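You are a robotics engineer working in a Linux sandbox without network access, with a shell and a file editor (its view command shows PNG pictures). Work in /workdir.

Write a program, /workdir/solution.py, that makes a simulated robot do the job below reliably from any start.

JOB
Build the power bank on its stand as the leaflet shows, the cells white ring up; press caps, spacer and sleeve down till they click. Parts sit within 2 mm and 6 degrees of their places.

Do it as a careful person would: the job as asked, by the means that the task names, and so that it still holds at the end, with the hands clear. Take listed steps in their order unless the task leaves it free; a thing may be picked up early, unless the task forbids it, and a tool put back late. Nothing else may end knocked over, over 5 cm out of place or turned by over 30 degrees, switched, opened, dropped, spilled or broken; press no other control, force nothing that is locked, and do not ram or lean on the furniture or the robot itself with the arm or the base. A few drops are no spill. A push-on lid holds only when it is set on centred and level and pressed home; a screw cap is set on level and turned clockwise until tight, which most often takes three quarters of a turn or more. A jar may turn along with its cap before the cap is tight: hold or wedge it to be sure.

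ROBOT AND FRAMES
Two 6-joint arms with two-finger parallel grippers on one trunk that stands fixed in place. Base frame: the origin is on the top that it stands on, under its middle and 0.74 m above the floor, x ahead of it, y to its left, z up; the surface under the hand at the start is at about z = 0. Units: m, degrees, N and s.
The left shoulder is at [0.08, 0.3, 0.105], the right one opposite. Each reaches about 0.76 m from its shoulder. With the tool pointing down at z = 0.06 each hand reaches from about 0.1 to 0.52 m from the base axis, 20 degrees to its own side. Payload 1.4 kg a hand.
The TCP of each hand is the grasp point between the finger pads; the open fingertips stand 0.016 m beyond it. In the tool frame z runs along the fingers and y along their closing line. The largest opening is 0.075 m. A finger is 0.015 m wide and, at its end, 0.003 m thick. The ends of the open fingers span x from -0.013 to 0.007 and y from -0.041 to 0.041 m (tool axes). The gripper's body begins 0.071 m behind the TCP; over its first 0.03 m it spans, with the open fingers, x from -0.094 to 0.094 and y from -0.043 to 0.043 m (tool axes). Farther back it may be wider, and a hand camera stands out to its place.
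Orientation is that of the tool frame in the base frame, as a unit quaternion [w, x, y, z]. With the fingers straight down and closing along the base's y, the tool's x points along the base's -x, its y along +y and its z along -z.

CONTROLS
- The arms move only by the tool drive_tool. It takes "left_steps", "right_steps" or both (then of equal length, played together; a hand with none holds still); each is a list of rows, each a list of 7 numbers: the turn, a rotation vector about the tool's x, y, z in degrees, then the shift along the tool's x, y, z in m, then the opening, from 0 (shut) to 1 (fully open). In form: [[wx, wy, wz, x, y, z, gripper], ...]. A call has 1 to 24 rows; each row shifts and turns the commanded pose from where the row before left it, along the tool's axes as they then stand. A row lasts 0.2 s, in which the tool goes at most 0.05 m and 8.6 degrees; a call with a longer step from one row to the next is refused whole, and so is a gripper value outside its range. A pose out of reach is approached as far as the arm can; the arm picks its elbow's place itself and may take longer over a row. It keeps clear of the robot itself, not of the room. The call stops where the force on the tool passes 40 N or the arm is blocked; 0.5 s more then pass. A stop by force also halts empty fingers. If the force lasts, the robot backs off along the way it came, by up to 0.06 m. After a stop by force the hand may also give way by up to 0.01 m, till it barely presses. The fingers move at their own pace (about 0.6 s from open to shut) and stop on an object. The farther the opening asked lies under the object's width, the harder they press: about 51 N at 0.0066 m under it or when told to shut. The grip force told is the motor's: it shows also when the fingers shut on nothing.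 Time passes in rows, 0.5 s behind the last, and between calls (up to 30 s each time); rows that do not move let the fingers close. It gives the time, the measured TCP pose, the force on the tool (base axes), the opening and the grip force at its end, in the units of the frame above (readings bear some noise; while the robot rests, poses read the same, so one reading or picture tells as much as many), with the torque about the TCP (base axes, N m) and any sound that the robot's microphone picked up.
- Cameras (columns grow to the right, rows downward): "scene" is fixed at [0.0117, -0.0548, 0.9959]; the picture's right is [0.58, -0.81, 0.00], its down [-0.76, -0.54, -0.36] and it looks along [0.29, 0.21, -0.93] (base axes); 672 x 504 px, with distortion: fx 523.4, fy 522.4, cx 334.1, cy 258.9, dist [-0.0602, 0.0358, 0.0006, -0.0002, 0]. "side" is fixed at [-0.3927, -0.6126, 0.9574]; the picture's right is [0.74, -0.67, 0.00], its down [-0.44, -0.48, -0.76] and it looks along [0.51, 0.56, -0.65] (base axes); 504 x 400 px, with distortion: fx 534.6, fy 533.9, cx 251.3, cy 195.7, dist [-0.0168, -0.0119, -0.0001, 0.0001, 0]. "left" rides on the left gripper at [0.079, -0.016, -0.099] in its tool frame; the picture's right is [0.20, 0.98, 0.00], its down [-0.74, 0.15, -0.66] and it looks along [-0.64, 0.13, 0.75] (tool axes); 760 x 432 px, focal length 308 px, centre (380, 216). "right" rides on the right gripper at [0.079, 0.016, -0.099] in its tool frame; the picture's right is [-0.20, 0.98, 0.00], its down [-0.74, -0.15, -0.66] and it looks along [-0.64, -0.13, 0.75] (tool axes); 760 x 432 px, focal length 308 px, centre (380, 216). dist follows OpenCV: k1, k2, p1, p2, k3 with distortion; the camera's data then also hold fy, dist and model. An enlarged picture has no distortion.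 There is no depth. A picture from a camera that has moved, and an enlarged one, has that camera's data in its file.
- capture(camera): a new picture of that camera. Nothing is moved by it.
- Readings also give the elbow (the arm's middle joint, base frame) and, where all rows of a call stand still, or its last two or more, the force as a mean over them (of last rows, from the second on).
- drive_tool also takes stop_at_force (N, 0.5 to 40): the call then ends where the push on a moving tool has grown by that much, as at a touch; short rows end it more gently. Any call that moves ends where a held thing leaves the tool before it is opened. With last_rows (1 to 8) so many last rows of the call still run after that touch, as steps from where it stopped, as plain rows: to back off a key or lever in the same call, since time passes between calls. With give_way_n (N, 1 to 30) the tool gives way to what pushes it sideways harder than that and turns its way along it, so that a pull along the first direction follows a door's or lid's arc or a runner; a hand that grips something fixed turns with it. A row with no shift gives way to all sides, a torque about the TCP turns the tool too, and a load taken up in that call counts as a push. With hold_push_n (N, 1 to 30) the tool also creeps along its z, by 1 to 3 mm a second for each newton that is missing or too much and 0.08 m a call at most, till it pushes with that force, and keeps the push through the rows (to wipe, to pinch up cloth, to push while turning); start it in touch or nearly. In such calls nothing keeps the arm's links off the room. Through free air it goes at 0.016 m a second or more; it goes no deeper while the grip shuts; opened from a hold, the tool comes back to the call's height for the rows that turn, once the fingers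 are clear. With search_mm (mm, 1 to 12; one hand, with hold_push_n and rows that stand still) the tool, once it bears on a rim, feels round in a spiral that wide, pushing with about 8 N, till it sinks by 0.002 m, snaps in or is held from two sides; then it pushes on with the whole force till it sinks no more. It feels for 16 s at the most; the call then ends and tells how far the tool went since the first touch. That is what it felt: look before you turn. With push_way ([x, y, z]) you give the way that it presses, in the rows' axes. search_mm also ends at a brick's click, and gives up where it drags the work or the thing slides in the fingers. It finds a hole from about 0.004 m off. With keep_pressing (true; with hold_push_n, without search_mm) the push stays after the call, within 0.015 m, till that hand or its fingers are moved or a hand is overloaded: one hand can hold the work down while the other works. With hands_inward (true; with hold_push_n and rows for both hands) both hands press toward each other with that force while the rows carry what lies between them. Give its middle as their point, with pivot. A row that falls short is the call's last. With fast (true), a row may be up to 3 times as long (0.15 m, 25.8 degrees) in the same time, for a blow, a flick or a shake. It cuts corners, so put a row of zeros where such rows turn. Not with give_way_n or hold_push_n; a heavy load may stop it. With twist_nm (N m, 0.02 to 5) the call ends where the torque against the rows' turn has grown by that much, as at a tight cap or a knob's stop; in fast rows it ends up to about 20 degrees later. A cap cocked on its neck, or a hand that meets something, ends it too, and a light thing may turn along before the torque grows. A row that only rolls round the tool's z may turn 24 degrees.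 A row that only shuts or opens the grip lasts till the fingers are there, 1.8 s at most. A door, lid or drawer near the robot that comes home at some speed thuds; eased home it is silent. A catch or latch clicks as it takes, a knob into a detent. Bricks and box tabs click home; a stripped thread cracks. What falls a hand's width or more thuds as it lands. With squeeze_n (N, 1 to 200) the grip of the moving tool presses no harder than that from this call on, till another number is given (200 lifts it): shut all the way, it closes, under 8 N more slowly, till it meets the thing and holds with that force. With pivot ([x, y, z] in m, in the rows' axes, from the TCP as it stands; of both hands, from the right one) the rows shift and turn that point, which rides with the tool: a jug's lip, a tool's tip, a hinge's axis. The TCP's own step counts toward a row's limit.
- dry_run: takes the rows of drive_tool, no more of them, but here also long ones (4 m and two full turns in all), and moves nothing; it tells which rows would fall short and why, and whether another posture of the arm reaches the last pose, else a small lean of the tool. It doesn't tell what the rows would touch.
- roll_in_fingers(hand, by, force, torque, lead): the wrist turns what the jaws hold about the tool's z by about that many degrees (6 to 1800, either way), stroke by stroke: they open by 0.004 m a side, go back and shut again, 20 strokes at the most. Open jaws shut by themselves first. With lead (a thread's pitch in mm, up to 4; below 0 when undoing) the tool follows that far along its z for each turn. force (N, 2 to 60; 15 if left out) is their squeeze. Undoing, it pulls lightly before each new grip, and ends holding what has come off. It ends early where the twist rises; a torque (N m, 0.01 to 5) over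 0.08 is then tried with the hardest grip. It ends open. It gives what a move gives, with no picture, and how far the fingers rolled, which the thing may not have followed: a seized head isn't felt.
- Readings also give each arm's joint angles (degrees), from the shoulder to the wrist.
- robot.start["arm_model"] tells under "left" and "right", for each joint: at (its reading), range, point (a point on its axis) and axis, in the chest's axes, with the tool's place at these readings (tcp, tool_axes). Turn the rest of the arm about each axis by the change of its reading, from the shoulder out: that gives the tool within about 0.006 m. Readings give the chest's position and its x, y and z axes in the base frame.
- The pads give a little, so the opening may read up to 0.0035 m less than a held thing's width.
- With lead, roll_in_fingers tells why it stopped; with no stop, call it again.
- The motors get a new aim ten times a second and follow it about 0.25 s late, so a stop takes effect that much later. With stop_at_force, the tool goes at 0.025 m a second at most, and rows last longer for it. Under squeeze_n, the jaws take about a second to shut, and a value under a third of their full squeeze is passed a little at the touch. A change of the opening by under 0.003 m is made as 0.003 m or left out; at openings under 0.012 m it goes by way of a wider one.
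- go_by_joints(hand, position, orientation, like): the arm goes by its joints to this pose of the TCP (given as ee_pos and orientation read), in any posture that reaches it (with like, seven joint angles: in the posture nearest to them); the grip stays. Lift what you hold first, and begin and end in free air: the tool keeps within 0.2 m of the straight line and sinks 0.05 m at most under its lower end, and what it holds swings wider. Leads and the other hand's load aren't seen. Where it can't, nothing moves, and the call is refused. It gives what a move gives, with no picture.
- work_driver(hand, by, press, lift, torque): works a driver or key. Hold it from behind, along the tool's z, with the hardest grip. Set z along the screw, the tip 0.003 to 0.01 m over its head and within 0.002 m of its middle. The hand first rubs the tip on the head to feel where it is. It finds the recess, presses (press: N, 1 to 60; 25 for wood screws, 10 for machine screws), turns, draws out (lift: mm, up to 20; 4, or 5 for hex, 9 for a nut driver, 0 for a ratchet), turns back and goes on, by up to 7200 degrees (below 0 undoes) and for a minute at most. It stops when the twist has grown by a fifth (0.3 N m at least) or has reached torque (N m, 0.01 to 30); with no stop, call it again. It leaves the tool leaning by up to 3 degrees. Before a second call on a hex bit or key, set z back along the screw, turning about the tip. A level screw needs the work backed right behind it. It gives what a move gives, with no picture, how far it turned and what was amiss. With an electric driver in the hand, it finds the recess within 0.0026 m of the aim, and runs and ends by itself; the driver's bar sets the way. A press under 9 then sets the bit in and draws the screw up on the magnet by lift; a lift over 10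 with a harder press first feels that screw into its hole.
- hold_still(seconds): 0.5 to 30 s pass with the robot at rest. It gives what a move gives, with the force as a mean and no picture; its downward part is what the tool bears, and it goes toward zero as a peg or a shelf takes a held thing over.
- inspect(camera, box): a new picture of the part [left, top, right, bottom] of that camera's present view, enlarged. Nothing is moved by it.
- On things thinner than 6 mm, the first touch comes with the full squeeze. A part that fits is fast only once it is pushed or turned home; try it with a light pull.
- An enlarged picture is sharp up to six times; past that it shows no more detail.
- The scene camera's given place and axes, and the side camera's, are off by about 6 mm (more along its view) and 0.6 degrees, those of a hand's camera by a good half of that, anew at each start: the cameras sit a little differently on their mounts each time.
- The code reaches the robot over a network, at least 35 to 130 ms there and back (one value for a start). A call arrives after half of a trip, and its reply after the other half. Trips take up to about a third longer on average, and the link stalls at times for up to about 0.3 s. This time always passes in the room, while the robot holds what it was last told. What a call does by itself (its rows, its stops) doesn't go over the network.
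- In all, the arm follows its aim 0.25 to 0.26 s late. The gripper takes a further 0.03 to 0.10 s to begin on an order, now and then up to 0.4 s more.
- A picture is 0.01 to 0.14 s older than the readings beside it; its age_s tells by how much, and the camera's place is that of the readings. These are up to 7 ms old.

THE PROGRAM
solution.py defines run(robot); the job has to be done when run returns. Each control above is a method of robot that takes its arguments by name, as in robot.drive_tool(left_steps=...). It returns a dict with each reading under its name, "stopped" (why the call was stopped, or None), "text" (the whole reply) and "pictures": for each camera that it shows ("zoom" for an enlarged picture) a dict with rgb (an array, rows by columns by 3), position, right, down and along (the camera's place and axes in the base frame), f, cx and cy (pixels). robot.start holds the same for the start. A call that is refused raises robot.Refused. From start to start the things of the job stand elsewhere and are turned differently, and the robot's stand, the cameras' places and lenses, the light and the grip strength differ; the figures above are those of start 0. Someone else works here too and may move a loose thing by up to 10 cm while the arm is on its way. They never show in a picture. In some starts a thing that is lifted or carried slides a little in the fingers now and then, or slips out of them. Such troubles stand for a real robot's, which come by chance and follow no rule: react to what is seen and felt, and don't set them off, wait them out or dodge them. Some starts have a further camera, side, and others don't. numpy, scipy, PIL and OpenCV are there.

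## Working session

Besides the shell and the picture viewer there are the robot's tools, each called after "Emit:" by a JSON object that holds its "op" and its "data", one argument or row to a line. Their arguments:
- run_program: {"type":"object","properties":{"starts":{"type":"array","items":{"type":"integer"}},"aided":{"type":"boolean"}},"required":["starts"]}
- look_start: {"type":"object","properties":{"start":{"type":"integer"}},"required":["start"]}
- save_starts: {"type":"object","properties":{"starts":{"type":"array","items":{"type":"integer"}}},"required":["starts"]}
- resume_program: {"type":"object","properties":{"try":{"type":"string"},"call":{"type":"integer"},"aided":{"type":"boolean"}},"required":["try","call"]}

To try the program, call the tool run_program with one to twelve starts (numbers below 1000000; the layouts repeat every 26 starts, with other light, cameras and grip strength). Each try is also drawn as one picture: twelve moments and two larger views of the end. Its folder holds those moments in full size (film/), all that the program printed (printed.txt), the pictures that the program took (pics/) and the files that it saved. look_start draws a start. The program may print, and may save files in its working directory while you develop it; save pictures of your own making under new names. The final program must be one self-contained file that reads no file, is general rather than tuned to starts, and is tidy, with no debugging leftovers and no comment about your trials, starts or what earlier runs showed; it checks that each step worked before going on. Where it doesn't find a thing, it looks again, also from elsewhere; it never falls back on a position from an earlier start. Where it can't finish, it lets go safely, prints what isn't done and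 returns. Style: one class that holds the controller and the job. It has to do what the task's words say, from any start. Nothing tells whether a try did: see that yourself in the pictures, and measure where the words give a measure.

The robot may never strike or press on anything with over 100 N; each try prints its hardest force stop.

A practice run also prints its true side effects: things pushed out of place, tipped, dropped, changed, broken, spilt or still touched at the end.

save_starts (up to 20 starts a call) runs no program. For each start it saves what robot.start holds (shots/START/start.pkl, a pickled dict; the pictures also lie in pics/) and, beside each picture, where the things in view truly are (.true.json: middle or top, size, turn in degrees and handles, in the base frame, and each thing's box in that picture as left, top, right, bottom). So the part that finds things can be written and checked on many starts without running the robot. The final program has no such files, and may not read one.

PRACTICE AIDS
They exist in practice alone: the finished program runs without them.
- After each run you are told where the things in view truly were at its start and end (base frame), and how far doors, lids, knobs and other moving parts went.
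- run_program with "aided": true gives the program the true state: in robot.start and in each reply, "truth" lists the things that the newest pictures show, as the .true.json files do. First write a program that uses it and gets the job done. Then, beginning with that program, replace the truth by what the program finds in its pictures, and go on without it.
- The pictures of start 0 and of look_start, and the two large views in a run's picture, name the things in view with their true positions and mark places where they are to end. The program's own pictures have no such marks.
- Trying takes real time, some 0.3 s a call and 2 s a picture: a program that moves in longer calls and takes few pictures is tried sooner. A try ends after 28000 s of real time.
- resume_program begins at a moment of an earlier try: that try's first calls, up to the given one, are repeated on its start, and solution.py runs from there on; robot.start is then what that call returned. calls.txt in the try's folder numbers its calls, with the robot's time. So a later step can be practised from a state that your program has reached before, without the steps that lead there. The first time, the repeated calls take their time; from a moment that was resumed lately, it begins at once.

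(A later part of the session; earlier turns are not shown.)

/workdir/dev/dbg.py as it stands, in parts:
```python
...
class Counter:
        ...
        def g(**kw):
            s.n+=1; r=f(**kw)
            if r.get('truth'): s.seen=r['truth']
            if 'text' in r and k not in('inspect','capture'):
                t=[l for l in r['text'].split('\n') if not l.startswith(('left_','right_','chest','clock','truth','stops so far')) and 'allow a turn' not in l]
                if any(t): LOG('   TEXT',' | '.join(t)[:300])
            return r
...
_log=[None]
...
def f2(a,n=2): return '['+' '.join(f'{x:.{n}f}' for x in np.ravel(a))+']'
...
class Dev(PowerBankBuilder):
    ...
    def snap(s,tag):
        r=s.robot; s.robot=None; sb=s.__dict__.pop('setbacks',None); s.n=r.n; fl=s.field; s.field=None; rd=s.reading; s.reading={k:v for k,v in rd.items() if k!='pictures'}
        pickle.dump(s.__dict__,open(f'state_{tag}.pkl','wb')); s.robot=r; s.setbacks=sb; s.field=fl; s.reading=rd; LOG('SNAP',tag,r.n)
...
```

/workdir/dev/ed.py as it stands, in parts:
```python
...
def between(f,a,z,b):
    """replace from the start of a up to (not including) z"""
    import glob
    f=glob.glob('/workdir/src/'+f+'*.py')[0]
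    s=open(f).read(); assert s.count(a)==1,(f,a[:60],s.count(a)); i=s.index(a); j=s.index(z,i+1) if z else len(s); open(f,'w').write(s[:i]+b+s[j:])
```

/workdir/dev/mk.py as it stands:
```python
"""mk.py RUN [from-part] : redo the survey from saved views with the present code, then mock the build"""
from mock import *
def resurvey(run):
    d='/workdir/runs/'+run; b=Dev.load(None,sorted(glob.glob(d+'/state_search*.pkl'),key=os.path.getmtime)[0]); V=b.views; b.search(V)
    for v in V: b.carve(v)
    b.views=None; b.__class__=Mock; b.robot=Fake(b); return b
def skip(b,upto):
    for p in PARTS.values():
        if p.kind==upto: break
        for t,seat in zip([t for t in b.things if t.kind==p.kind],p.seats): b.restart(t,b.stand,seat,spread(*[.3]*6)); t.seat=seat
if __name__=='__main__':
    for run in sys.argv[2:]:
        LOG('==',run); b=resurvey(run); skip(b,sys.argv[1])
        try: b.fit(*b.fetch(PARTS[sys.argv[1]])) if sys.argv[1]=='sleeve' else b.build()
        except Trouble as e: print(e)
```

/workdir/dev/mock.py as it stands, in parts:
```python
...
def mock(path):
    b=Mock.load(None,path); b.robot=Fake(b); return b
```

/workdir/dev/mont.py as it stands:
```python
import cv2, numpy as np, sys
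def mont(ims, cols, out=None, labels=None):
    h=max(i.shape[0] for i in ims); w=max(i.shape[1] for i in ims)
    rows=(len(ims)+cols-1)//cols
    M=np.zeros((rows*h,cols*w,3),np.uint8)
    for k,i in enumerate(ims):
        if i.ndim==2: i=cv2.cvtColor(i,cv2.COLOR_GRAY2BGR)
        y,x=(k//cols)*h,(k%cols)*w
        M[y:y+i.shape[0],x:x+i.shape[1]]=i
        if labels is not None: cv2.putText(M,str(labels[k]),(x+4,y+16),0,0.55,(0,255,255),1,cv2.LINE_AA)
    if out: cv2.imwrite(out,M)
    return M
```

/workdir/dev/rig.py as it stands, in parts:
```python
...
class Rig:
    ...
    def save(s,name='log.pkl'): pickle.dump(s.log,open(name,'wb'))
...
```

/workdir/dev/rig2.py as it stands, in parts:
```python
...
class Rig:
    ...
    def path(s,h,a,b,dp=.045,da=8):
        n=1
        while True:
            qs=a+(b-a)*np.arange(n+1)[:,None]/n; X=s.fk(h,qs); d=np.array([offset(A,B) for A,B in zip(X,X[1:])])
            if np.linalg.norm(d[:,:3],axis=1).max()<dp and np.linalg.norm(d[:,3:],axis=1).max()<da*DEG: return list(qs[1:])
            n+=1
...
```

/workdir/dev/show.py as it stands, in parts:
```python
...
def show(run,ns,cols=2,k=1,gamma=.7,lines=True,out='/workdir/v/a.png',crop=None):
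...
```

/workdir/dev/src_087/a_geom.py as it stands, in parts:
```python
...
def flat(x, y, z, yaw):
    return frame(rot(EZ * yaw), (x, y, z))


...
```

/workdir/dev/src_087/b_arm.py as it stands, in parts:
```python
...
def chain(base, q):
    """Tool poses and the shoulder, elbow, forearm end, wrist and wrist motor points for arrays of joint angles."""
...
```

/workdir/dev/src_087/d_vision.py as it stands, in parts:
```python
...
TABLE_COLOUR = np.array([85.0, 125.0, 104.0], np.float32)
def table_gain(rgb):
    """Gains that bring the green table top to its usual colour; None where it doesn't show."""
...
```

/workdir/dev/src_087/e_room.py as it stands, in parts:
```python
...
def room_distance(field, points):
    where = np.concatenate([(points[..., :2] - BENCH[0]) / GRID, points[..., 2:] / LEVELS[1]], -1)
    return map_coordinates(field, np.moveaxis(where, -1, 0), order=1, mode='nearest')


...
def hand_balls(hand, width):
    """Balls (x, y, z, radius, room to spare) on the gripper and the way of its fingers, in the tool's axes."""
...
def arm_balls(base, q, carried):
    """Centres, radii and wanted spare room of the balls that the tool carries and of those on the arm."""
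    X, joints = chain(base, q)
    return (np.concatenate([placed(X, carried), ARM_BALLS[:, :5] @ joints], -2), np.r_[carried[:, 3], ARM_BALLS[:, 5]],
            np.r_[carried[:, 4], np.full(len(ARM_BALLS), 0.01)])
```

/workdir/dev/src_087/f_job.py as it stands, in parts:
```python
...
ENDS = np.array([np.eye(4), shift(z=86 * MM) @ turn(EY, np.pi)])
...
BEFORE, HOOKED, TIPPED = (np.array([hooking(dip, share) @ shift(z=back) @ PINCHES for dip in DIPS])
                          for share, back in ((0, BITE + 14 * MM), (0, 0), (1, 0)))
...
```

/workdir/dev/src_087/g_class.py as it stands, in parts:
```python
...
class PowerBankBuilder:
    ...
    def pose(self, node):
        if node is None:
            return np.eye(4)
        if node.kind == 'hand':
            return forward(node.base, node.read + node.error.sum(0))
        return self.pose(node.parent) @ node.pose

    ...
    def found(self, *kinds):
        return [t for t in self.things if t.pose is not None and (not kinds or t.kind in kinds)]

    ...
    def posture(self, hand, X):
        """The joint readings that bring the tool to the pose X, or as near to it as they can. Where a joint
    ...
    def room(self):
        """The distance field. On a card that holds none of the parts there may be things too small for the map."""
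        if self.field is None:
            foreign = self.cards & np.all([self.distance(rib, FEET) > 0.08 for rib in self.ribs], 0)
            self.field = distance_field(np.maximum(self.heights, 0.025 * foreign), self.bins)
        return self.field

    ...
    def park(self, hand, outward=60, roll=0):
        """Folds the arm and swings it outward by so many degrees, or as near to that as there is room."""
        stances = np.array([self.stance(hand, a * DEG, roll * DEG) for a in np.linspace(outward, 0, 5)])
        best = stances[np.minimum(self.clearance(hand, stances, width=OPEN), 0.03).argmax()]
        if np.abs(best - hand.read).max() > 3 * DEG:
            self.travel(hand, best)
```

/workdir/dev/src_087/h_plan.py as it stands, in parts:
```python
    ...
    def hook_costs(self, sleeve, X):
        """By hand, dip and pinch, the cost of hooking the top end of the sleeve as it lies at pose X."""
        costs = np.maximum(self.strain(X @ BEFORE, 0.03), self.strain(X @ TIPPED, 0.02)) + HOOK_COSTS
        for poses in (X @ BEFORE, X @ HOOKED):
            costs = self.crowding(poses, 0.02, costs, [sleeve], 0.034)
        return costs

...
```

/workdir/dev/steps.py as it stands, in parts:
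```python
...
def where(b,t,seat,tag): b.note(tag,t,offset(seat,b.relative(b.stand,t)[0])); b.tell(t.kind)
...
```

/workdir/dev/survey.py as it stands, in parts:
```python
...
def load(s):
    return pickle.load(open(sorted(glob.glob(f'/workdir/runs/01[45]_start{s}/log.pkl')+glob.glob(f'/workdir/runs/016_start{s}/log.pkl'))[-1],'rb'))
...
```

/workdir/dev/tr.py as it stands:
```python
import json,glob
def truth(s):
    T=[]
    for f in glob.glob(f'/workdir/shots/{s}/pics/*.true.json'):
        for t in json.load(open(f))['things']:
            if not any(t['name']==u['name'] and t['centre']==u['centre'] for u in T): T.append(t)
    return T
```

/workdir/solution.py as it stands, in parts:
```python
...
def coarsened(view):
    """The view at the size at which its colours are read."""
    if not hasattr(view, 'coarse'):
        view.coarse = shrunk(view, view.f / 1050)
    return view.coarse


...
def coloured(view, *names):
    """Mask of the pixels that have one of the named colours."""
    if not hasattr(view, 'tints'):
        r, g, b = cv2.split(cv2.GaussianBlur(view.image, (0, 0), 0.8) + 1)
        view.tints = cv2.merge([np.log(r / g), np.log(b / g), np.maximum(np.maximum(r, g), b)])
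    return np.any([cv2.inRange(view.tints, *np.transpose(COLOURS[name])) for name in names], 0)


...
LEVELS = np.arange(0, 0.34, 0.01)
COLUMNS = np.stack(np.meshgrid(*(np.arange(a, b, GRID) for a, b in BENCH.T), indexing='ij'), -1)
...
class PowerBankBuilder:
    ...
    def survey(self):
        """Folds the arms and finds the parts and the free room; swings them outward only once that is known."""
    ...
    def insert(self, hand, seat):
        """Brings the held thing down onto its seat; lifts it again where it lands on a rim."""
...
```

```bash
cd /workdir && ls runs/087_start265/pics | grep -E "^3[0-9][0-9]" | head -30 | tr '\n' ' '; cat runs/087_start265/pics/321_zoom.json 2>/dev/null | head -c 800; ls runs/075_start161 runs/068_start161 | grep state | tr '\n' ' '; python3 - <<'EOF'
from PIL import Image
import glob
fs=[f for n in (319,321,326,340,342) for f in glob.glob(f'/workdir/runs/087_start265/pics/{n}_*.png')]
print(fs)
o=Image.new('RGB',(1520,864))
for i,f in enumerate(fs[:4]):
    im=Image.open(f); im.thumbnail((760,432)); o.paste(im,((i%2)*760,(i//2)*432))
o.save('/workdir/v/p265.png')
EOF
```

```text
301_zoom.json 301_zoom.png 305_zoom.json 305_zoom.png 309_zoom.json 309_zoom.png 311_zoom.json 311_zoom.png 320_zoom.json 320_zoom.png 321_zoom.json 321_zoom.png 323_zoom.json 323_zoom.png 325_zoom.json 325_zoom.png 327_zoom.json 327_zoom.png 330_zoom.json 330_zoom.png 332_zoom.json 332_zoom.png 334_zoom.json 334_zoom.png 342_zoom.json 342_zoom.png 343_zoom.json 343_zoom.png 345_zoom.json 345_zoom.png {"position": [0.2642, 0.2581, 0.2435], "right": [-0.987, -0.1597, -0.0206], "down": [-0.1349, 0.7499, 0.6477], "along": [-0.0879, 0.6421, -0.7616], "f": 307.6, "cx": 380.0, "cy": 216.0, "age_s": 0.028}state_board1.pkl state_bridge1.pkl state_cell1.pkl state_cell2.pkl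 state_cell3.pkl state_cell4.pkl state_cell5.pkl state_close498.pkl state_close534.pkl state_dustcap1.pkl state_dustcap2.pkl state_footcap1.pkl state_plate1.pkl state_search36.pkl state_search491.pkl state_search527.pkl state_sleeve1.pkl state_spacer1.pkl state_survey.pkl state_topcap1.pkl state_board1.pkl state_bridge1.pkl state_cell1.pkl state_cell2.pkl state_cell3.pkl state_cell4.pkl state_cell5.pkl state_close281.pkl state_close442.pkl state_close527.pkl state_close571.pkl state_dustcap1.pkl state_dustcap2.pkl state_footcap1.pkl state_plate1.pkl state_search275.pkl state_search36.pkl state_search436.pkl state_search518.pkl state_search563.pkl state_sleeve1.pkl state_spacer1.pkl state_survey.pkl state_topcap1.pkl ['/workdir/runs/087_start265/pics/321_zoom.png', '/workdir/runs/087_start265/pics/342_zoom.png']
```

View /workdir/v/p265.png

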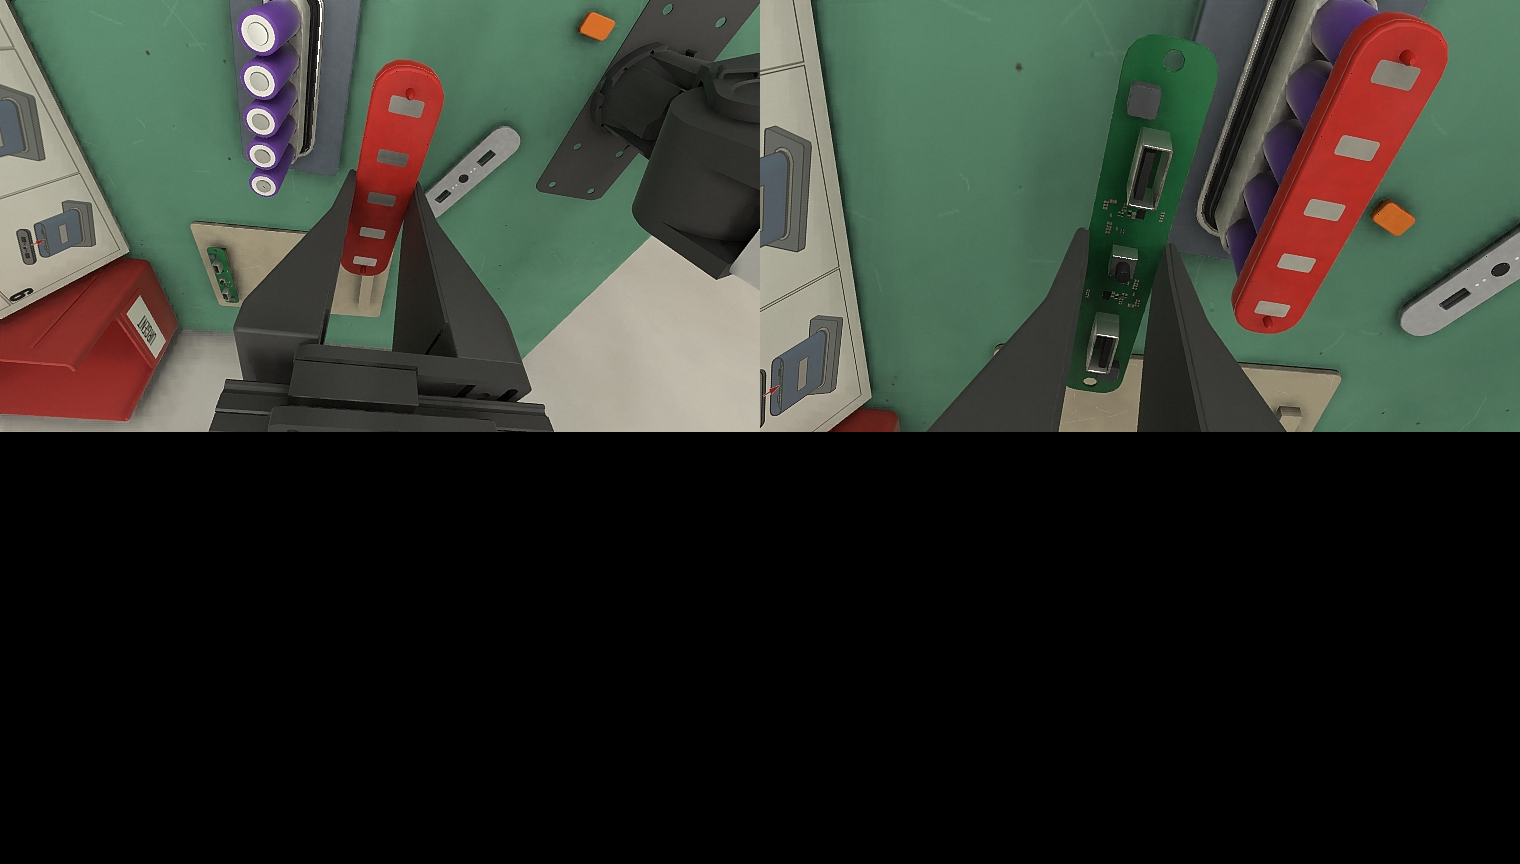

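```bash
cd /workdir && python3 - <<'EOF'
import json,glob
for f in sorted(glob.glob('/workdir/runs/087_start265/pics/*.json')):
    n=int(f.split('/')[-1][:3])
    if 350<n<420:
        j=json.load(open(f)); p=j['position']
        if p[2]<.9 or 'scene' in f or n<366: print(f.split('/')[-1],[round(x,3) for x in p],[round(x,2) for x in j['along']],j['f'])
EOF
cat dev/mock.py | head -40; cat dev/plot.py
```

```text
352_zoom.json [0.33, 0.258, 0.207] [-0.1, 0.65, -0.75] 520.9
355_zoom.json [0.332, 0.258, 0.239] [-0.1, 0.65, -0.75] 508.9
357_zoom.json [-0.166, 0.25, 1.403] [0.29, -0.04, -0.96] 3568.6
359_zoom.json [0.422, 0.279, 0.127] [0.69, -0.64, -0.34] 307.6
365_zoom.json [0.132, 0.392, 0.261] [0.23, 0.65, -0.72] 307.6
366_zoom.json [0.132, -0.395, 0.26] [0.21, -0.65, -0.73] 307.6
367_scene.json [-0.166, 0.25, 1.403] [0.29, -0.04, -0.96] 641.3
379_zoom.json [0.392, 0.24, 0.098] [0.8, -0.54, -0.28] 307.6
381_zoom.json [0.381, 0.211, 0.077] [0.82, -0.52, -0.26] 533.4
389_zoom.json [0.363, 0.164, 0.119] [0.82, -0.5, -0.26] 307.6
390_zoom.json [0.363, 0.164, 0.119] [0.82, -0.5, -0.26] 307.6
393_zoom.json [0.233, 0.277, 0.159] [0.11, -0.92, -0.37] 437.1
398_zoom.json [0.24, 0.273, 0.173] [0.11, -0.93, -0.35] 307.6
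400_zoom.json [0.25, 0.231, 0.215] [0.1, -0.67, -0.74] 307.6
402_zoom.json [0.25, 0.235, 0.212] [0.12, -0.67, -0.73] 472.5
410_zoom.json [0.262, 0.257, 0.272] [-0.07, 0.66, -0.75] 356.8
411_zoom.json [0.262, 0.257, 0.272] [-0.07, 0.66, -0.75] 307.6
413_zoom.json [0.324, 0.255, 0.244] [-0.06, 0.66, -0.75] 351.2
415_zoom.json [0.327, 0.255, 0.245] [-0.07, 0.66, -0.75] 353.5
417_zoom.json [0.334, 0.257, 0.23] [-0.12, 0.64, -0.76] 357.3
from ana import *
import dbg
dbg._log[0]=open('/tmp/mock.log','w')
import inspect
exec(inspect.getsource(inverse).replace('def inverse','def inverse2').replace('0.98','0.9999'))
class Fake:
    Refused=KeyError
    def __init__(s,b):
        s.b=b; s.n=0; s.r=dict(b.reading); s.cmd={h.name:forward(h.base,h.aim) for h in b.hands}; s.q={h.name:h.read.copy() for h in b.hands}
    def dry_run(s,**kw): return dict(text='')
    def go_by_joints(s,**kw): return dict(s.r,text='')
    def drive_tool(s,**kw):
        s.n+=1
        for h in BASES:
            rows=kw.get(h+'_steps',[]); assert len(rows)<=24
            for r in rows:
                assert np.linalg.norm(r[:3])<=8.6 and np.linalg.norm(r[3:6])<=.05 and 0<=r[6]<=1,r
                s.cmd[h]=nudge(s.cmd[h],np.r_[r[3:6],np.array(r[:3])*DEG]); c=inverse2(BASES[h],s.cmd[h])
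                if not slack(c)>-1.5*DEG: LOG('OUT OF REACH',f2(c/DEG)); s.r['text']='out of reach'; s.cmd[h]=forward(BASES[h],s.q[h]); return dict(s.r)
                s.q[h]=np.clip(s.q[h],c-FRICTION,c+FRICTION); s.r['clock']+=.2
                s.r[h+'_width']=r[6]*.075 if r[6] else getattr(s.b,'expected',0)
            q=s.q[h]/DEG*SIGNS[h]+[0,0,90,0,90,0]; s.r[h+'_joint angles']=list(np.insert(q,2,0).round(1))
        s.r['text']=''; s.r['stopped']=None; return dict(s.r)
class Mock(Dev):
    def photograph(s,camera,things=()): s.robot.n+=1; return Record(camera=camera)
    def read_label(s,v,t): pass
    def study_fingers(s,h): pass
    def press(s,hand): s.clicked=True
    def observe(s,view,thing,least=.6,moves=None): s.expect(view.camera,thing,s.relative(view.camera,thing)[0],.2,.2,.2,.2,.2,.2); return True
    def carve(s,v): pass
    def seek(s,v,t): pass
    def read_ends(s,v,t): return False
    def count_parts(s,v): pass
    def close_on(s,hand,thing,w,*a): s.expected=w; return super().close_on(hand,thing,w,*a)
    def snap(s,t): pass
def mock(path):
    b=Mock.load(None,path); b.robot=Fake(b); return b
import numpy as np,cv2
def scatter(x,y,c,xr,yr,step,S=500):
    im=np.full((S,S,3),255,np.uint8); f=lambda x,y:(int((x-xr[0])/(xr[1]-xr[0])*S),int(S-(y-yr[0])/(yr[1]-yr[0])*S))
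    for g in np.arange(xr[0],xr[1],step): cv2.line(im,f(g,yr[0]),f(g,yr[1]),(0,0,0) if g==0 else (225,)*3); cv2.putText(im,'%g'%g,(f(g,0)[0]-8,S-4),0,.28,(0,0,0))
    for g in np.arange(np.ceil(yr[0]/step)*step,yr[1],step): cv2.line(im,f(xr[0],g),f(xr[1],g),(0,0,0) if g==0 else (225,)*3); cv2.putText(im,'%g'%g,(2,f(0,g)[1]+3),0,.28,(0,0,0))
    c=np.asarray(c,float); col=cv2.applyColorMap(((c-c.min())/(np.ptp(c)+1e-9)*255).astype(np.uint8),cv2.COLORMAP_JET)[:,0]
    for a,b,k in zip(x,y,col): cv2.circle(im,f(a,b),2,k.tolist(),-1)
    return im
```

```bash
cd /workdir && python3 - <<'EOF'
from PIL import Image
o=Image.new('RGB',(1520,864))
for i,f in enumerate(['359_zoom','379_zoom','014_scene','367_scene']):
    im=Image.open(f'runs/087_start265/pics/{f}.png'); im.thumbnail((760,432)); o.paste(im,((i%2)*760,(i//2)*432))
o.save('/workdir/v/p265.png')
EOF
cat > dev/hook5.py <<'EOF'
from mock import *
for run in sys.argv[1:]:
    b=mock(f'/workdir/runs/{run}/state_board1.pkl')
    for h in b.hands: b.park(h)
    sl=b.found('sleeve')[0]; print(run,'sleeve',f2(b.pose(sl)[:3,3]*1e3,0),f2(b.pose(sl)[:3,2]))
    costs=np.array([b.hook_costs(sl,b.pose(sl)@end) for end in ENDS]); costs[1]+=12
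    for k in np.argsort(costs,None)[:5]:
        e,h,d,p=np.unravel_index(k,costs.shape); hand=b.hands[h]; X=b.pose(sl)@ENDS[e]@BEFORE[d,p]; q=b.posture(hand,X)
        T,J=chain(hand.base,q+hand.error.sum(0))
        c,r,sp=arm_balls(hand.base,q+hand.error.sum(0),hand_balls(hand,.034)); g=room_distance(b.room(),c)-r; i=g.argmin()
        print(e,hand.name,d,p,'cost %.1f'%costs.flat[k],'cam',f2((T@hand.camera.pose)[:3,3]*1e3,0),'chain',f2(J[2:]*1e3,0),'tight',f2(c[i]*1e3,0),'r%.0f gap %.0f'%(r[i]*1e3,g[i]*1e3))
    F=b.room()
    for y in (0.0,.04,.08,.12,.16,.2,.24,.3):
        xs=np.arange(.42,.64,.003)
        print(' y',y,' face x at z=.02..:',[int(1e3*xs[np.argmax(room_distance(F,np.c_[xs,0*xs+y,0*xs+z])<=0.001)]) for z in (.02,.06,.1,.14,.18,.22,.26)])
EOF
cd dev; export OMP_NUM_THREADS=1; python3 hook5.py 075_start161 068_start161; grep -n "def chain" -A22 ../src/b_arm.py
```

```text
075_start161 sleeve [461 43 14] [0.29 0.96 -0.00]
1 right 0 7 cost 17.8 cam [482 -89 77] chain [299 -136 168 349 -101 126 373 -85 167] tight [482 -87 79] r20 gap 19
1 left 1 16 cost 17.9 cam [318 14 62] chain [366 -89 220 367 -89 146 397 -129 146] tight [477 -34 123] r14 gap 19
1 left 1 2 cost 17.9 cam [297 21 62] chain [347 -85 220 345 -83 146 375 -123 144] tight [456 -27 123] r14 gap 38
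1 right 1 19 cost 18.1 cam [470 -91 103] chain [289 -106 180 335 -67 137 357 -48 179] tight [350 4 54] r18 gap 34
1 right 0 4 cost 18.2 cam [315 3 99] chain [330 -148 165 386 -117 128 407 -105 171] tight [478 -35 106] r14 gap 18
 y 0.0  face x at z=.02..: [504, 516, 534, 552, 570, 420, 420]
 y 0.04  face x at z=.02..: [420, 420, 420, 420, 420, 420, 420]
 y 0.08  face x at z=.02..: [420, 420, 420, 420, 420, 420, 420]
 y 0.12  face x at z=.02..: [420, 420, 420, 420, 420, 420, 420]
 y 0.16  face x at z=.02..: [504, 516, 534, 552, 420, 420, 420]
 y 0.2  face x at z=.02..: [501, 510, 528, 546, 564, 582, 420]
 y 0.24  face x at z=.02..: [504, 510, 528, 546, 564, 582, 600]
 y 0.3  face x at z=.02..: [498, 510, 528, 546, 564, 582, 606]
068_start161 sleeve [461 43 14] [0.29 0.96 -0.00]
1 right 0 7 cost 17.8 cam [482 -89 78] chain [299 -136 168 349 -101 126 373 -85 167] tight [482 -88 79] r20 gap 19
1 left 1 2 cost 17.9 cam [297 20 62] chain [347 -86 220 345 -83 146 375 -124 144] tight [456 -28 123] r14 gap 37
1 left 1 16 cost 18.0 cam [318 14 62] chain [366 -90 220 366 -90 146 397 -129 146] tight [477 -34 123] r14 gap 16
1 right 1 19 cost 18.1 cam [470 -91 103] chain [289 -107 180 335 -67 137 357 -49 179] tight [350 3 54] r18 gap 34
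1 right 0 4 cost 18.2 cam [315 2 99] chain [330 -149 165 386 -117 128 407 -105 171] tight [478 -35 106] r14 gap 14
 y 0.0  face x at z=.02..: [504, 516, 534, 552, 420, 420, 420]
 y 0.04  face x at z=.02..: [420, 420, 420, 420, 420, 420, 420]
 y 0.08  face x at z=.02..: [420, 420, 420, 420, 420, 420, 420]
 y 0.12  face x at z=.02..: [420, 420, 420, 420, 420, 420, 420]
 y 0.16  face x at z=.02..: [504, 516, 534, 552, 420, 420, 420]
 y 0.2  face x at z=.02..: [504, 516, 534, 552, 570, 420, 420]
 y 0.24  face x at z=.02..: [504, 510, 528, 546, 564, 582, 600]
 y 0.3  face x at z=.02..: [501, 510, 528, 546, 564, 582, 606]
26:def chain(base, q):
27-    """Tool poses and the shoulder, elbow, forearm end, wrist and wrist motor points for arrays of joint angles."""
28-    q = np.asarray(q)
29-    R = about(2, q[..., 0])
30-    joints = [base + R @ SHOULDER]
31-    for k, link in ((1, EZ * UPPER_ARM), (2, FOREARM), (3, EX * WRIST_LINK)):
32-        R = R @ about(1, q[..., k])
33-        joints.append(joints[-1] + R @ link)
34-    joints.append(joints[-1] + R @ WRIST_MOTOR)
35-    R = R @ about(2, q[..., 4]) @ about(0, q[..., 5]) @ TOOL_AT_ZERO
36-    X = np.zeros(q.shape[:-1] + (4, 4))
37-    X[..., :3, :3], X[..., :3, 3], X[..., 3, 3] = R, joints[3] + R @ WRIST_TO_TCP, 1
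38-    return X, np.stack(joints, -2)
39-
40-
41-def forward(base, q):
42-    return chain(base, q)[0]
43-
44-
45-def inverse(base, X):
46-    """Joint angles (elbow up) for arrays of tool poses; NaN where the arm is too short."""
47-    R = X[..., :3, :3]
48-    w = X[..., :3, 3] - R @ WRIST_TO_TCP - base
```

View /workdir/v/p265.png

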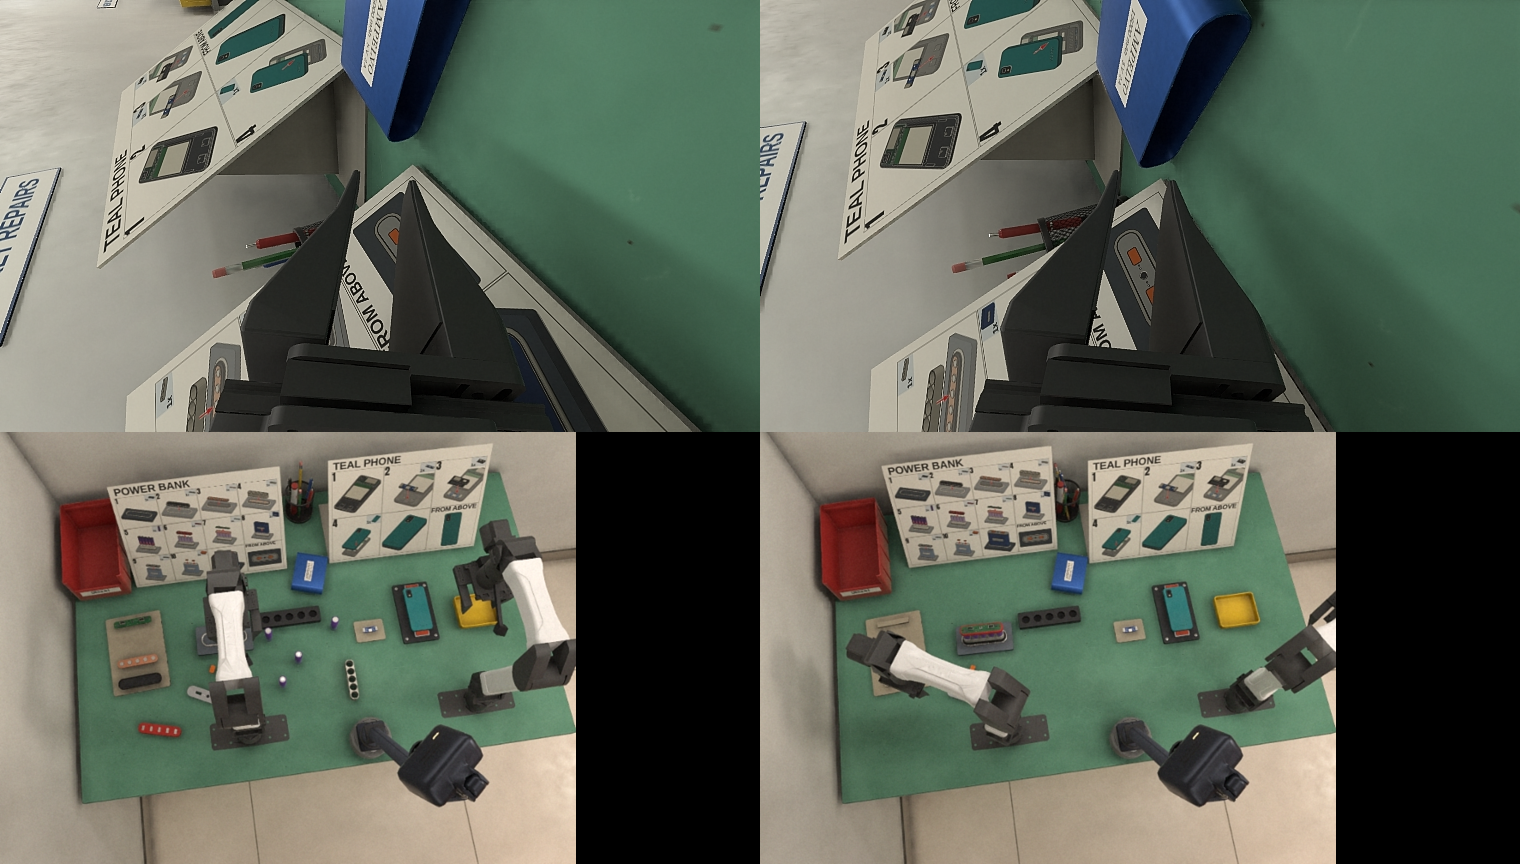

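```bash
cd /workdir && cat > dev/sol_survey.py <<'EOF'
import sys; sys.path.insert(0,'/workdir/dev')
from dbg import *
def run(robot):
    b=Dev(robot); b.survey(); b.snap('survey')
EOF
cp dev/sol_survey.py solution.py; cat dev/resurvey.py; cat dev/sv.py; ls runs/*/state_search3[0-9].pkl | wc -l
```

```text
import sys; sys.path.insert(0,'/workdir/dev')
from dbg import *
ims=[]
for p in sys.argv[1:]:
    s=Dev.load(None,p); s.note=lambda *a:None; views=s.views; PowerBankBuilder.search(s,views)
    for v in views:
        if s.doubt(v.camera,s.stand)<.008: s.carve(v)
    s.cards,s.bins=solid(s.cards),solid(s.bins); F=s.room(); H=np.where(F<=0,LEVELS+.01,0).max(-1)
    im=np.dstack([np.clip(H*1200,0,255)]*3); im[s.bins,2]=255; im[s.cards,1]=160
    for t in s.found()[:1]+s.ribs: im[s.distance(t,FEET+EZ*s.pose(t)[2,3]+[0,0,.001])<0]=(255,100,0)
    ims.append(cv2.resize(im[::-1,::-1].astype(np.uint8),None,fx=3,fy=3,interpolation=0))
while len(ims)%2: ims.append(ims[0]*0)
cv2.imwrite('/workdir/v/a.png',np.vstack([np.hstack(ims[k:k+2]) for k in range(0,len(ims),2)]))
"""sv.py RUNS: redo the survey's search offline and compare with the truth"""
from mk import *
for run in sys.argv[1:]:
    d='/workdir/runs/'+run; s=int(run.split('start')[1]); b=Dev.load(None,sorted(glob.glob(d+'/state_search*.pkl'),key=os.path.getmtime)[0]); LOG('==',run); b.search(b.views)
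    T=[t for t in truth(s%26) if t['name'] in KIND]; out=[]
    for t in b.things:
        if t.pose is None: out.append(t.kind+':MISSING'); continue
        c=apply(b.pose(t),t.shape.middle); e=[np.linalg.norm(c-u['centre']) for u in T if KIND[u['name']]==t.kind]
        if e and min(e)>.025: out.append('%s:%.0f'%(t.kind,min(e)*1e3))
    print(run,*out,flush=True)
215
```

Emit:
{"op": "run_program", "data": {
  "starts": [265],
  "aided": true
}}

```text
start 265: the program ran to its end; ended at 37 s after 64 calls; force stops 0; side effects: none; picture: runs/088_start265/film.png
truly, at the start (base frame, m): steel assembly stand middle [0.318, 0.335, 0.009], turned -91.0 degrees; copper contact plate middle [0.286, 0.569, 0.015], turned -87.0 degrees; purple round cell middle [0.171, 0.199, 0.033], turned -99.0 degrees; purple round cell middle [0.305, 0.218, 0.033], turned 109.0 degrees; purple round cell middle [0.231, 0.149, 0.033], turned 70.0 degrees; purple round cell middle [0.312, 0.041, 0.033], turned 33.0 degrees; purple round cell middle [0.438, 0.341, 0.033], turned -170.0 degrees; red cell bridge middle [0.097, 0.527, 0.008], turned 76.0 degrees; green charger board middle [0.397, 0.576, 0.018], turned -87.0 degrees; black foot cap middle [0.23, 0.566, 0.018], turned -87.0 degrees; white cell spacer middle [0.158, 0.018, 0.011], turned -1.0 degrees; blue metal sleeve middle [0.474, 0.081, 0.015], turned 163.0 degrees; grey top cap middle [0.167, 0.395, 0.004], turned 63.0 degrees; orange dust cap middle [0.239, 0.377, 0.005], turned -22.0 degrees; orange dust cap middle [0.123, 0.267, 0.005], turned 173.0 degrees; teal phone back middle [0.324, -0.19, 0.031], turned -90.0 degrees
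truly, at the end (base frame, m): steel assembly stand middle [0.318, 0.335, 0.009], turned -91.0 degrees; copper contact plate middle [0.286, 0.569, 0.015], turned -87.0 degrees; purple round cell middle [0.171, 0.199, 0.033], turned -99.0 degrees; purple round cell middle [0.305, 0.218, 0.033], turned 109.0 degrees; purple round cell middle [0.231, 0.149, 0.033], turned 70.0 degrees; purple round cell middle [0.312, 0.041, 0.033], turned 33.0 degrees; purple round cell middle [0.438, 0.341, 0.033], turned -170.0 degrees; red cell bridge middle [0.097, 0.527, 0.008], turned 76.0 degrees; green charger board middle [0.397, 0.576, 0.018], turned -87.0 degrees; black foot cap middle [0.23, 0.566, 0.018], turned -87.0 degrees; white cell spacer middle [0.158, 0.018, 0.011], turned -1.0 degrees; blue metal sleeve middle [0.474, 0.081, 0.015], turned 163.0 degrees; grey top cap middle [0.167, 0.395, 0.004], turned 63.0 degrees; orange dust cap middle [0.239, 0.377, 0.005], turned -22.0 degrees; orange dust cap middle [0.123, 0.267, 0.005], turned 173.0 degrees; new socket board middle [0.289, -0.055, 0.015], turned -90.0 degrees
```

```bash
cd /workdir && cp dev/cand_087.py solution.py; ls runs/088_start265 | grep state; cat > dev/mapv.py <<'EOF'
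import sys; sys.path.insert(0,'/workdir/dev')
from dbg import *
import dbg
dbg._log[0]=open('/tmp/x.log','w')
run=sys.argv[1]; d='/workdir/runs/'+run
s=Dev.load(None,d+'/state_survey.pkl')
F=s.room(); H=np.where(F<=0,LEVELS+.01,0).max(-1)
im=np.dstack([np.clip(H*1200,0,255)]*3); im[s.bins,2]=255; im[s.cards,1]=160
im=cv2.resize(im[::-1,::-1].astype(np.uint8),None,fx=3,fy=3,interpolation=0)
t=Dev.load(None,sorted(glob.glob(d+'/state_search*.pkl'),key=lambda f:int(f.split('search')[1][:-4]))[0])
tiles=[cv2.resize(im,(640,330))]
for v in t.views:
    c=coarsened(v); a=np.clip(c.image[...,::-1],0,255).astype(np.uint8).copy()
    a[coloured(c,'card')>0]=(255,0,255); a[coloured(c,'table')>0]=(0,255,0); tiles.append(cv2.resize(a,(640,330),interpolation=cv2.INTER_AREA))
while len(tiles)%3: tiles.append(tiles[0]*0)
cv2.imwrite('/workdir/v/a.png',np.vstack([np.hstack(tiles[k:k+3]) for k in range(0,len(tiles),3)]))
EOF
export OMP_NUM_THREADS=1; python3 dev/mapv.py 088_start265
```

```text
state_search36.pkl
state_search64.pkl
state_survey.pkl
```

View /workdir/v/a.png

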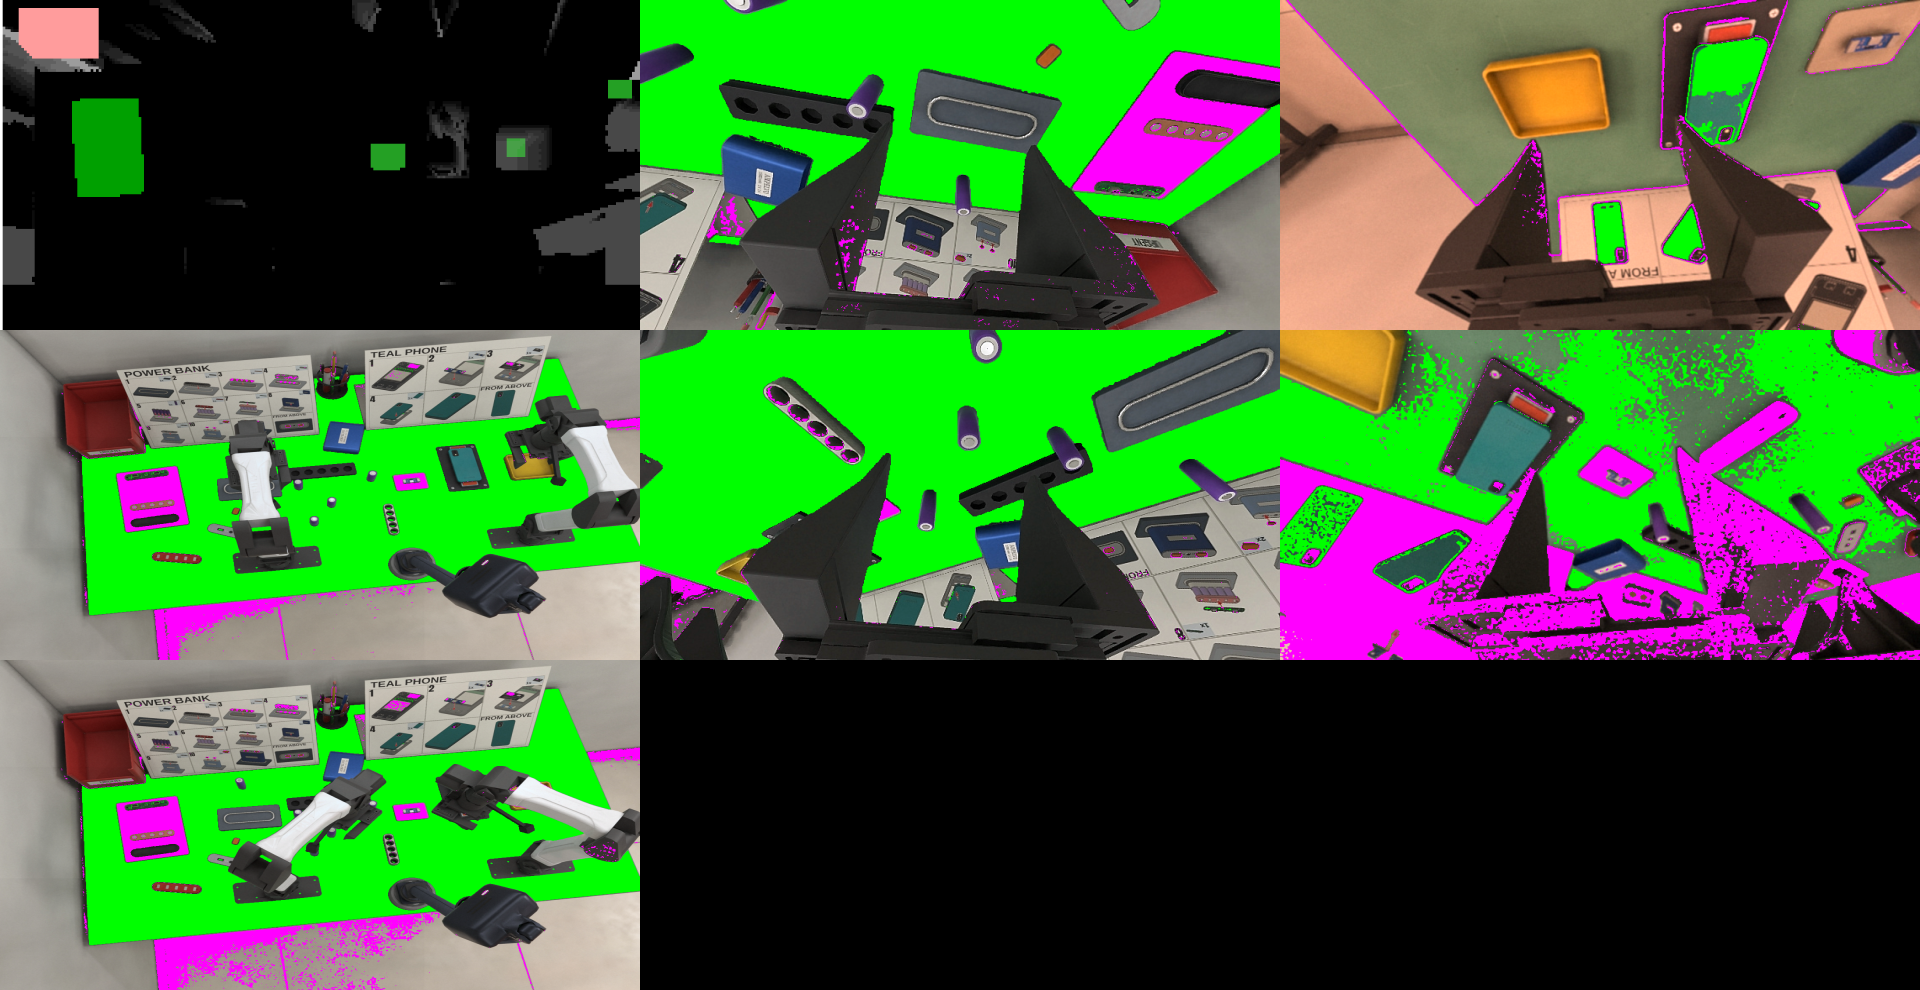

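```bash
cd /workdir; ls shots/0 shots/0/pics | tr '\n' ' '; ls -d runs/*/pics | wc -l; ls runs/088_start265/pics | head -8 | tr '\n' ' '; cat > dev/wb.py <<'EOF'
from lib import *
from PIL import Image
def mode(rgb):
    c=rgb[::4,::4].reshape(-1,3).astype(np.float32)+1; t=np.log(c[:,[0,2]]/c[:,1:2]); ok=(t[:,0]<-.08)&(t[:,1]<-.03)&(c[:,1]>40)&(c[:,1]<250)
    H,a,b=np.histogram2d(*t[ok].T,bins=[np.arange(-1.4,0,.02),np.arange(-.8,.1,.02)]); H=cv2.GaussianBlur(H,(0,0),1.5); i,j=np.unravel_index(H.argmax(),H.shape); return a[i]+.01,b[j]+.01
rows=[]
for d in sorted(glob.glob('/workdir/shots/*/pics')+glob.glob('/workdir/runs/*/pics')):
    for cam in ('scene','left','right'):
        f=glob.glob(d+f'/000_{cam}.png') or glob.glob(d+f'/*{cam}.png')
        if not f: continue
        rgb=np.array(Image.open(f[0]).convert('RGB')); m=mode(rgb); g=table_gain(rgb); c=TABLE_COLOUR/g if g is not None else np.full(3,np.nan)
        rows.append((d.split('/')[-2],cam,*m,np.log(c[0]/c[1]),np.log(c[2]/c[1])))
A=np.array([r[2:] for r in rows]); print(len(rows)); print('mode pct',np.percentile(A[:,:2],[0,1,5,50,95,99,100],axis=0).T.round(2))
for r in rows:
    if not np.hypot(r[2]-r[4],r[3]-r[5])<.05: print(r[:2],np.round(r[2:],2))
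EOF
cd dev; export OMP_NUM_THREADS=1; python3 wb.py
```

```text
shots/0: pics start.pkl  shots/0/pics: 000_left.json 000_left.png 000_left.true.json 000_right.json 000_right.png 000_right.true.json 000_scene.json 000_scene.png 000_scene.true.json 000_side.json 000_side.png 000_side.true.json 31
000_left.json 000_left.png 000_right.json 000_right.png 000_scene.json 000_scene.png 000_side.json 000_side.png 198
mode pct [[-0.51 -0.47 -0.47 -0.41 -0.35 -0.31 -0.31]
 [-0.29 -0.29 -0.25 -0.19 -0.11 -0.09 -0.09]]
('087_start265', 'right') [-0.31 -0.29 -0.59 -0.21]
('088_start265', 'right') [-0.31 -0.29 -0.59 -0.21]
```

```bash
cd /workdir && cmp solution.py dev/cand_087.py; cat > /tmp/e5.py <<'EOF'
import sys; sys.path.insert(0,'/workdir/dev')
from ed import *
between('d','''def table_gain(rgb):''','''def camera_pose''','''def table_gain(rgb):
    """Gains that bring the green table top, whatever the camera's cast, to its usual colour; None where it
    doesn't show."""
    colours = rgb[::4, ::4].reshape(-1, 3).astype(np.float32)
    table, tint = colours[(colours[:, 1] > 40) & (colours[:, 1] < 250)], np.log(TABLE_COLOUR[::2] / TABLE_COLOUR[1])
    tints = np.log((table[:, ::2] + 0.5) / table[:, 1:2])
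    for within in (0.2, 0.17, 0.15):
        alike = np.linalg.norm(tints - tint, axis=1) < within
        if alike.sum() < 0.04 * len(colours):
            return None
        tint = np.median(tints[alike], axis=0)
    return TABLE_COLOUR / np.median(table[alike & (table[:, 1] >= np.median(table[alike, 1]))], axis=0)


''')
EOF
grep -q "whatever the camera" src/d_vision.py || python3 /tmp/e5.py; cat > dev/wb2.py <<'EOF'
from lib import *
from PIL import Image
import json
def old(rgb):
    r, g, b = (colours := rgb[::4, ::4].reshape(-1, 3).astype(np.float32)).T
    table = colours[(g > 1.3 * r) & (g > 1.06 * b) & (b > 1.05 * r) & (g < 2.6 * r) & (g > 40) & (g < 250)]
    if len(table) < 0.04 * len(colours): return None
    return TABLE_COLOUR / np.median(table[table[:, 1] >= np.median(table[:, 1])], axis=0)
for d in sorted(glob.glob('/workdir/runs/087_*/pics')):
    R={}
    for f in sorted(glob.glob(d+'/*zoom.png'))[::3]:
        j=json.load(open(f[:-3]+'json'))
        if j['position'][2]>.8: continue
        rgb=np.array(Image.open(f).convert('RGB')); a,b=old(rgb),table_gain(rgb)
        R.setdefault(0,[]).append([*(np.log(a/a[1])[::2] if a is not None else [np.nan]*2),*(np.log(b/b[1])[::2] if b is not None else [np.nan]*2),np.log(a[1]/b[1]) if a is not None and b is not None else np.nan,int(f.split('/')[-1].split('_')[0])])
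    A=np.array(R[0]); D=np.abs(A[:,:2]-A[:,2:4]).max(1)
    print(d.split('/')[-2],len(A),'none old/new',np.isnan(A[:,0]).sum(),np.isnan(A[:,2]).sum(),'tint diff',np.nanpercentile(D,[50,90,100]).round(3),'bright',np.nanpercentile(np.abs(A[:,4]),[50,90,100]).round(3),'new sd',np.nanstd(A[:,2:4],0).round(3),'old sd',np.nanstd(A[:,:2],0).round(3),'worst',A[np.nanargmax(D),5])
EOF
cat > dev/maps.py <<'EOF'
from dbg import *
import dbg
dbg._log[0]=open('/tmp/x.log','w')
R={}
for f in sorted(glob.glob('/workdir/runs/0[5678]*/state_survey.pkl')):
    try: d=pickle.load(open(f,'rb'))
    except Exception: continue
    n=int(f.split('start')[1].split('/')[0]); H=d['heights']; x=COLUMNS[...,0]; y=COLUMNS[...,1]
    R.setdefault(n%26,{})[n]=int(100*np.mean(H[(x>.54)&(x<.6)&(y>-.3)&(y<.5)]>.07))
for k in sorted(R): print(k,R[k])
EOF
cd dev; export OMP_NUM_THREADS=1; timeout 280 python3 wb2.py; timeout 250 python3 maps.py
```

```text
087_start260 51 none old/new 0 0 tint diff [0.    0.    0.013] bright [0.   0.   0.01] new sd [0.013 0.008] old sd [0.013 0.008] worst 311.0
087_start261 59 none old/new 1 1 tint diff [0.    0.005 0.006] bright [0.    0.005 0.006] new sd [0.02  0.006] old sd [0.02  0.007] worst 616.0
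087_start262 52 none old/new 0 0 tint diff [0.   0.   0.01] bright [0.    0.    0.007] new sd [0.01  0.008] old sd [0.01  0.007] worst 392.0
087_start263 51 none old/new 0 0 tint diff [0.    0.008 0.013] bright [0.    0.007 0.009] new sd [0.014 0.008] old sd [0.014 0.008] worst 274.0
087_start264 59 none old/new 1 1 tint diff [0.    0.01  0.019] bright [0.    0.008 0.012] new sd [0.011 0.009] old sd [0.015 0.017] worst 339.0
087_start265 64 none old/new 3 0 tint diff [0.    0.008 0.109] bright [0.    0.008 0.098] new sd [0.026 0.02 ] old sd [0.016 0.013] worst 43.0
087_start266 53 none old/new 0 0 tint diff [0.   0.   0.01] bright [0.    0.    0.009] new sd [0.017 0.016] old sd [0.017 0.016] worst 337.0
087_start267 48 none old/new 0 0 tint diff [0.    0.007 0.012] bright [0.    0.    0.008] new sd [0.006 0.006] old sd [0.006 0.006] worst 327.0
087_start268 74 none old/new 0 0 tint diff [0.    0.007 0.009] bright [0.    0.    0.008] new sd [0.031 0.009] old sd [0.031 0.009] worst 375.0
087_start269 56 none old/new 0 0 tint diff [0.    0.009 0.016] bright [0.    0.007 0.016] new sd [0.014 0.011] old sd [0.014 0.011] worst 565.0
087_start270 70 none old/new 0 0 tint diff [0.    0.005 0.015] bright [0.    0.007 0.025] new sd [0.039 0.031] old sd [0.039 0.031] worst 431.0
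087_start271 51 none old/new 0 0 tint diff [0.    0.007 0.013] bright [0.    0.    0.009] new sd [0.026 0.009] old sd [0.026 0.009] worst 351.0
0 {104: 82, 130: 82, 156: 83, 208: 83, 182: 81, 0: 83}
1 {105: 84, 131: 81, 157: 79, 183: 81, 235: 82}
2 {80: 79, 106: 79, 132: 77, 158: 81}
3 {81: 84, 107: 82, 133: 81, 3: 82}
4 {56: 81, 82: 82, 108: 80, 134: 82}
5 {31: 80, 5: 82, 57: 82, 83: 83, 109: 78, 135: 82, 161: 79, 265: 0}
6 {84: 83, 110: 81, 136: 81}
7 {59: 82, 85: 82, 137: 83, 111: 83, 7: 81}
8 {86: 79, 112: 82, 138: 82, 8: 79}
9 {61: 83, 87: 83, 139: 83, 113: 81, 165: 82, 191: 83, 217: 83}
10 {88: 83, 140: 83, 114: 83, 192: 82, 218: 84, 166: 81, 10: 81}
11 {89: 81, 141: 83, 115: 81, 167: 81, 193: 83}
12 {64: 82, 90: 81, 142: 82, 116: 82, 12: 82}
13 {65: 78, 91: 72, 143: 84, 117: 81}
14 {66: 83, 92: 81, 144: 82, 118: 82, 14: 82}
15 {67: 83, 93: 81, 119: 82, 145: 84, 223: 82, 171: 81, 197: 81}
16 {94: 82, 146: 77, 120: 85}
17 {95: 82, 121: 81, 147: 83, 225: 82, 17: 83}
18 {96: 82, 122: 80, 148: 81, 200: 81}
19 {71: 69, 97: 80, 149: 65, 201: 61, 123: 70, 253: 64}
20 {72: 83, 98: 83, 150: 79, 124: 80}
21 {73: 83, 99: 83, 125: 78, 151: 77, 177: 82, 255: 79}
22 {74: 81, 100: 83, 126: 82, 152: 81, 178: 80, 230: 82}
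23 {101: 79, 153: 84, 127: 84}
24 {102: 82, 154: 82, 128: 81, 232: 80}
25 {77: 80, 103: 84, 129: 83, 155: 85, 207: 87}
```

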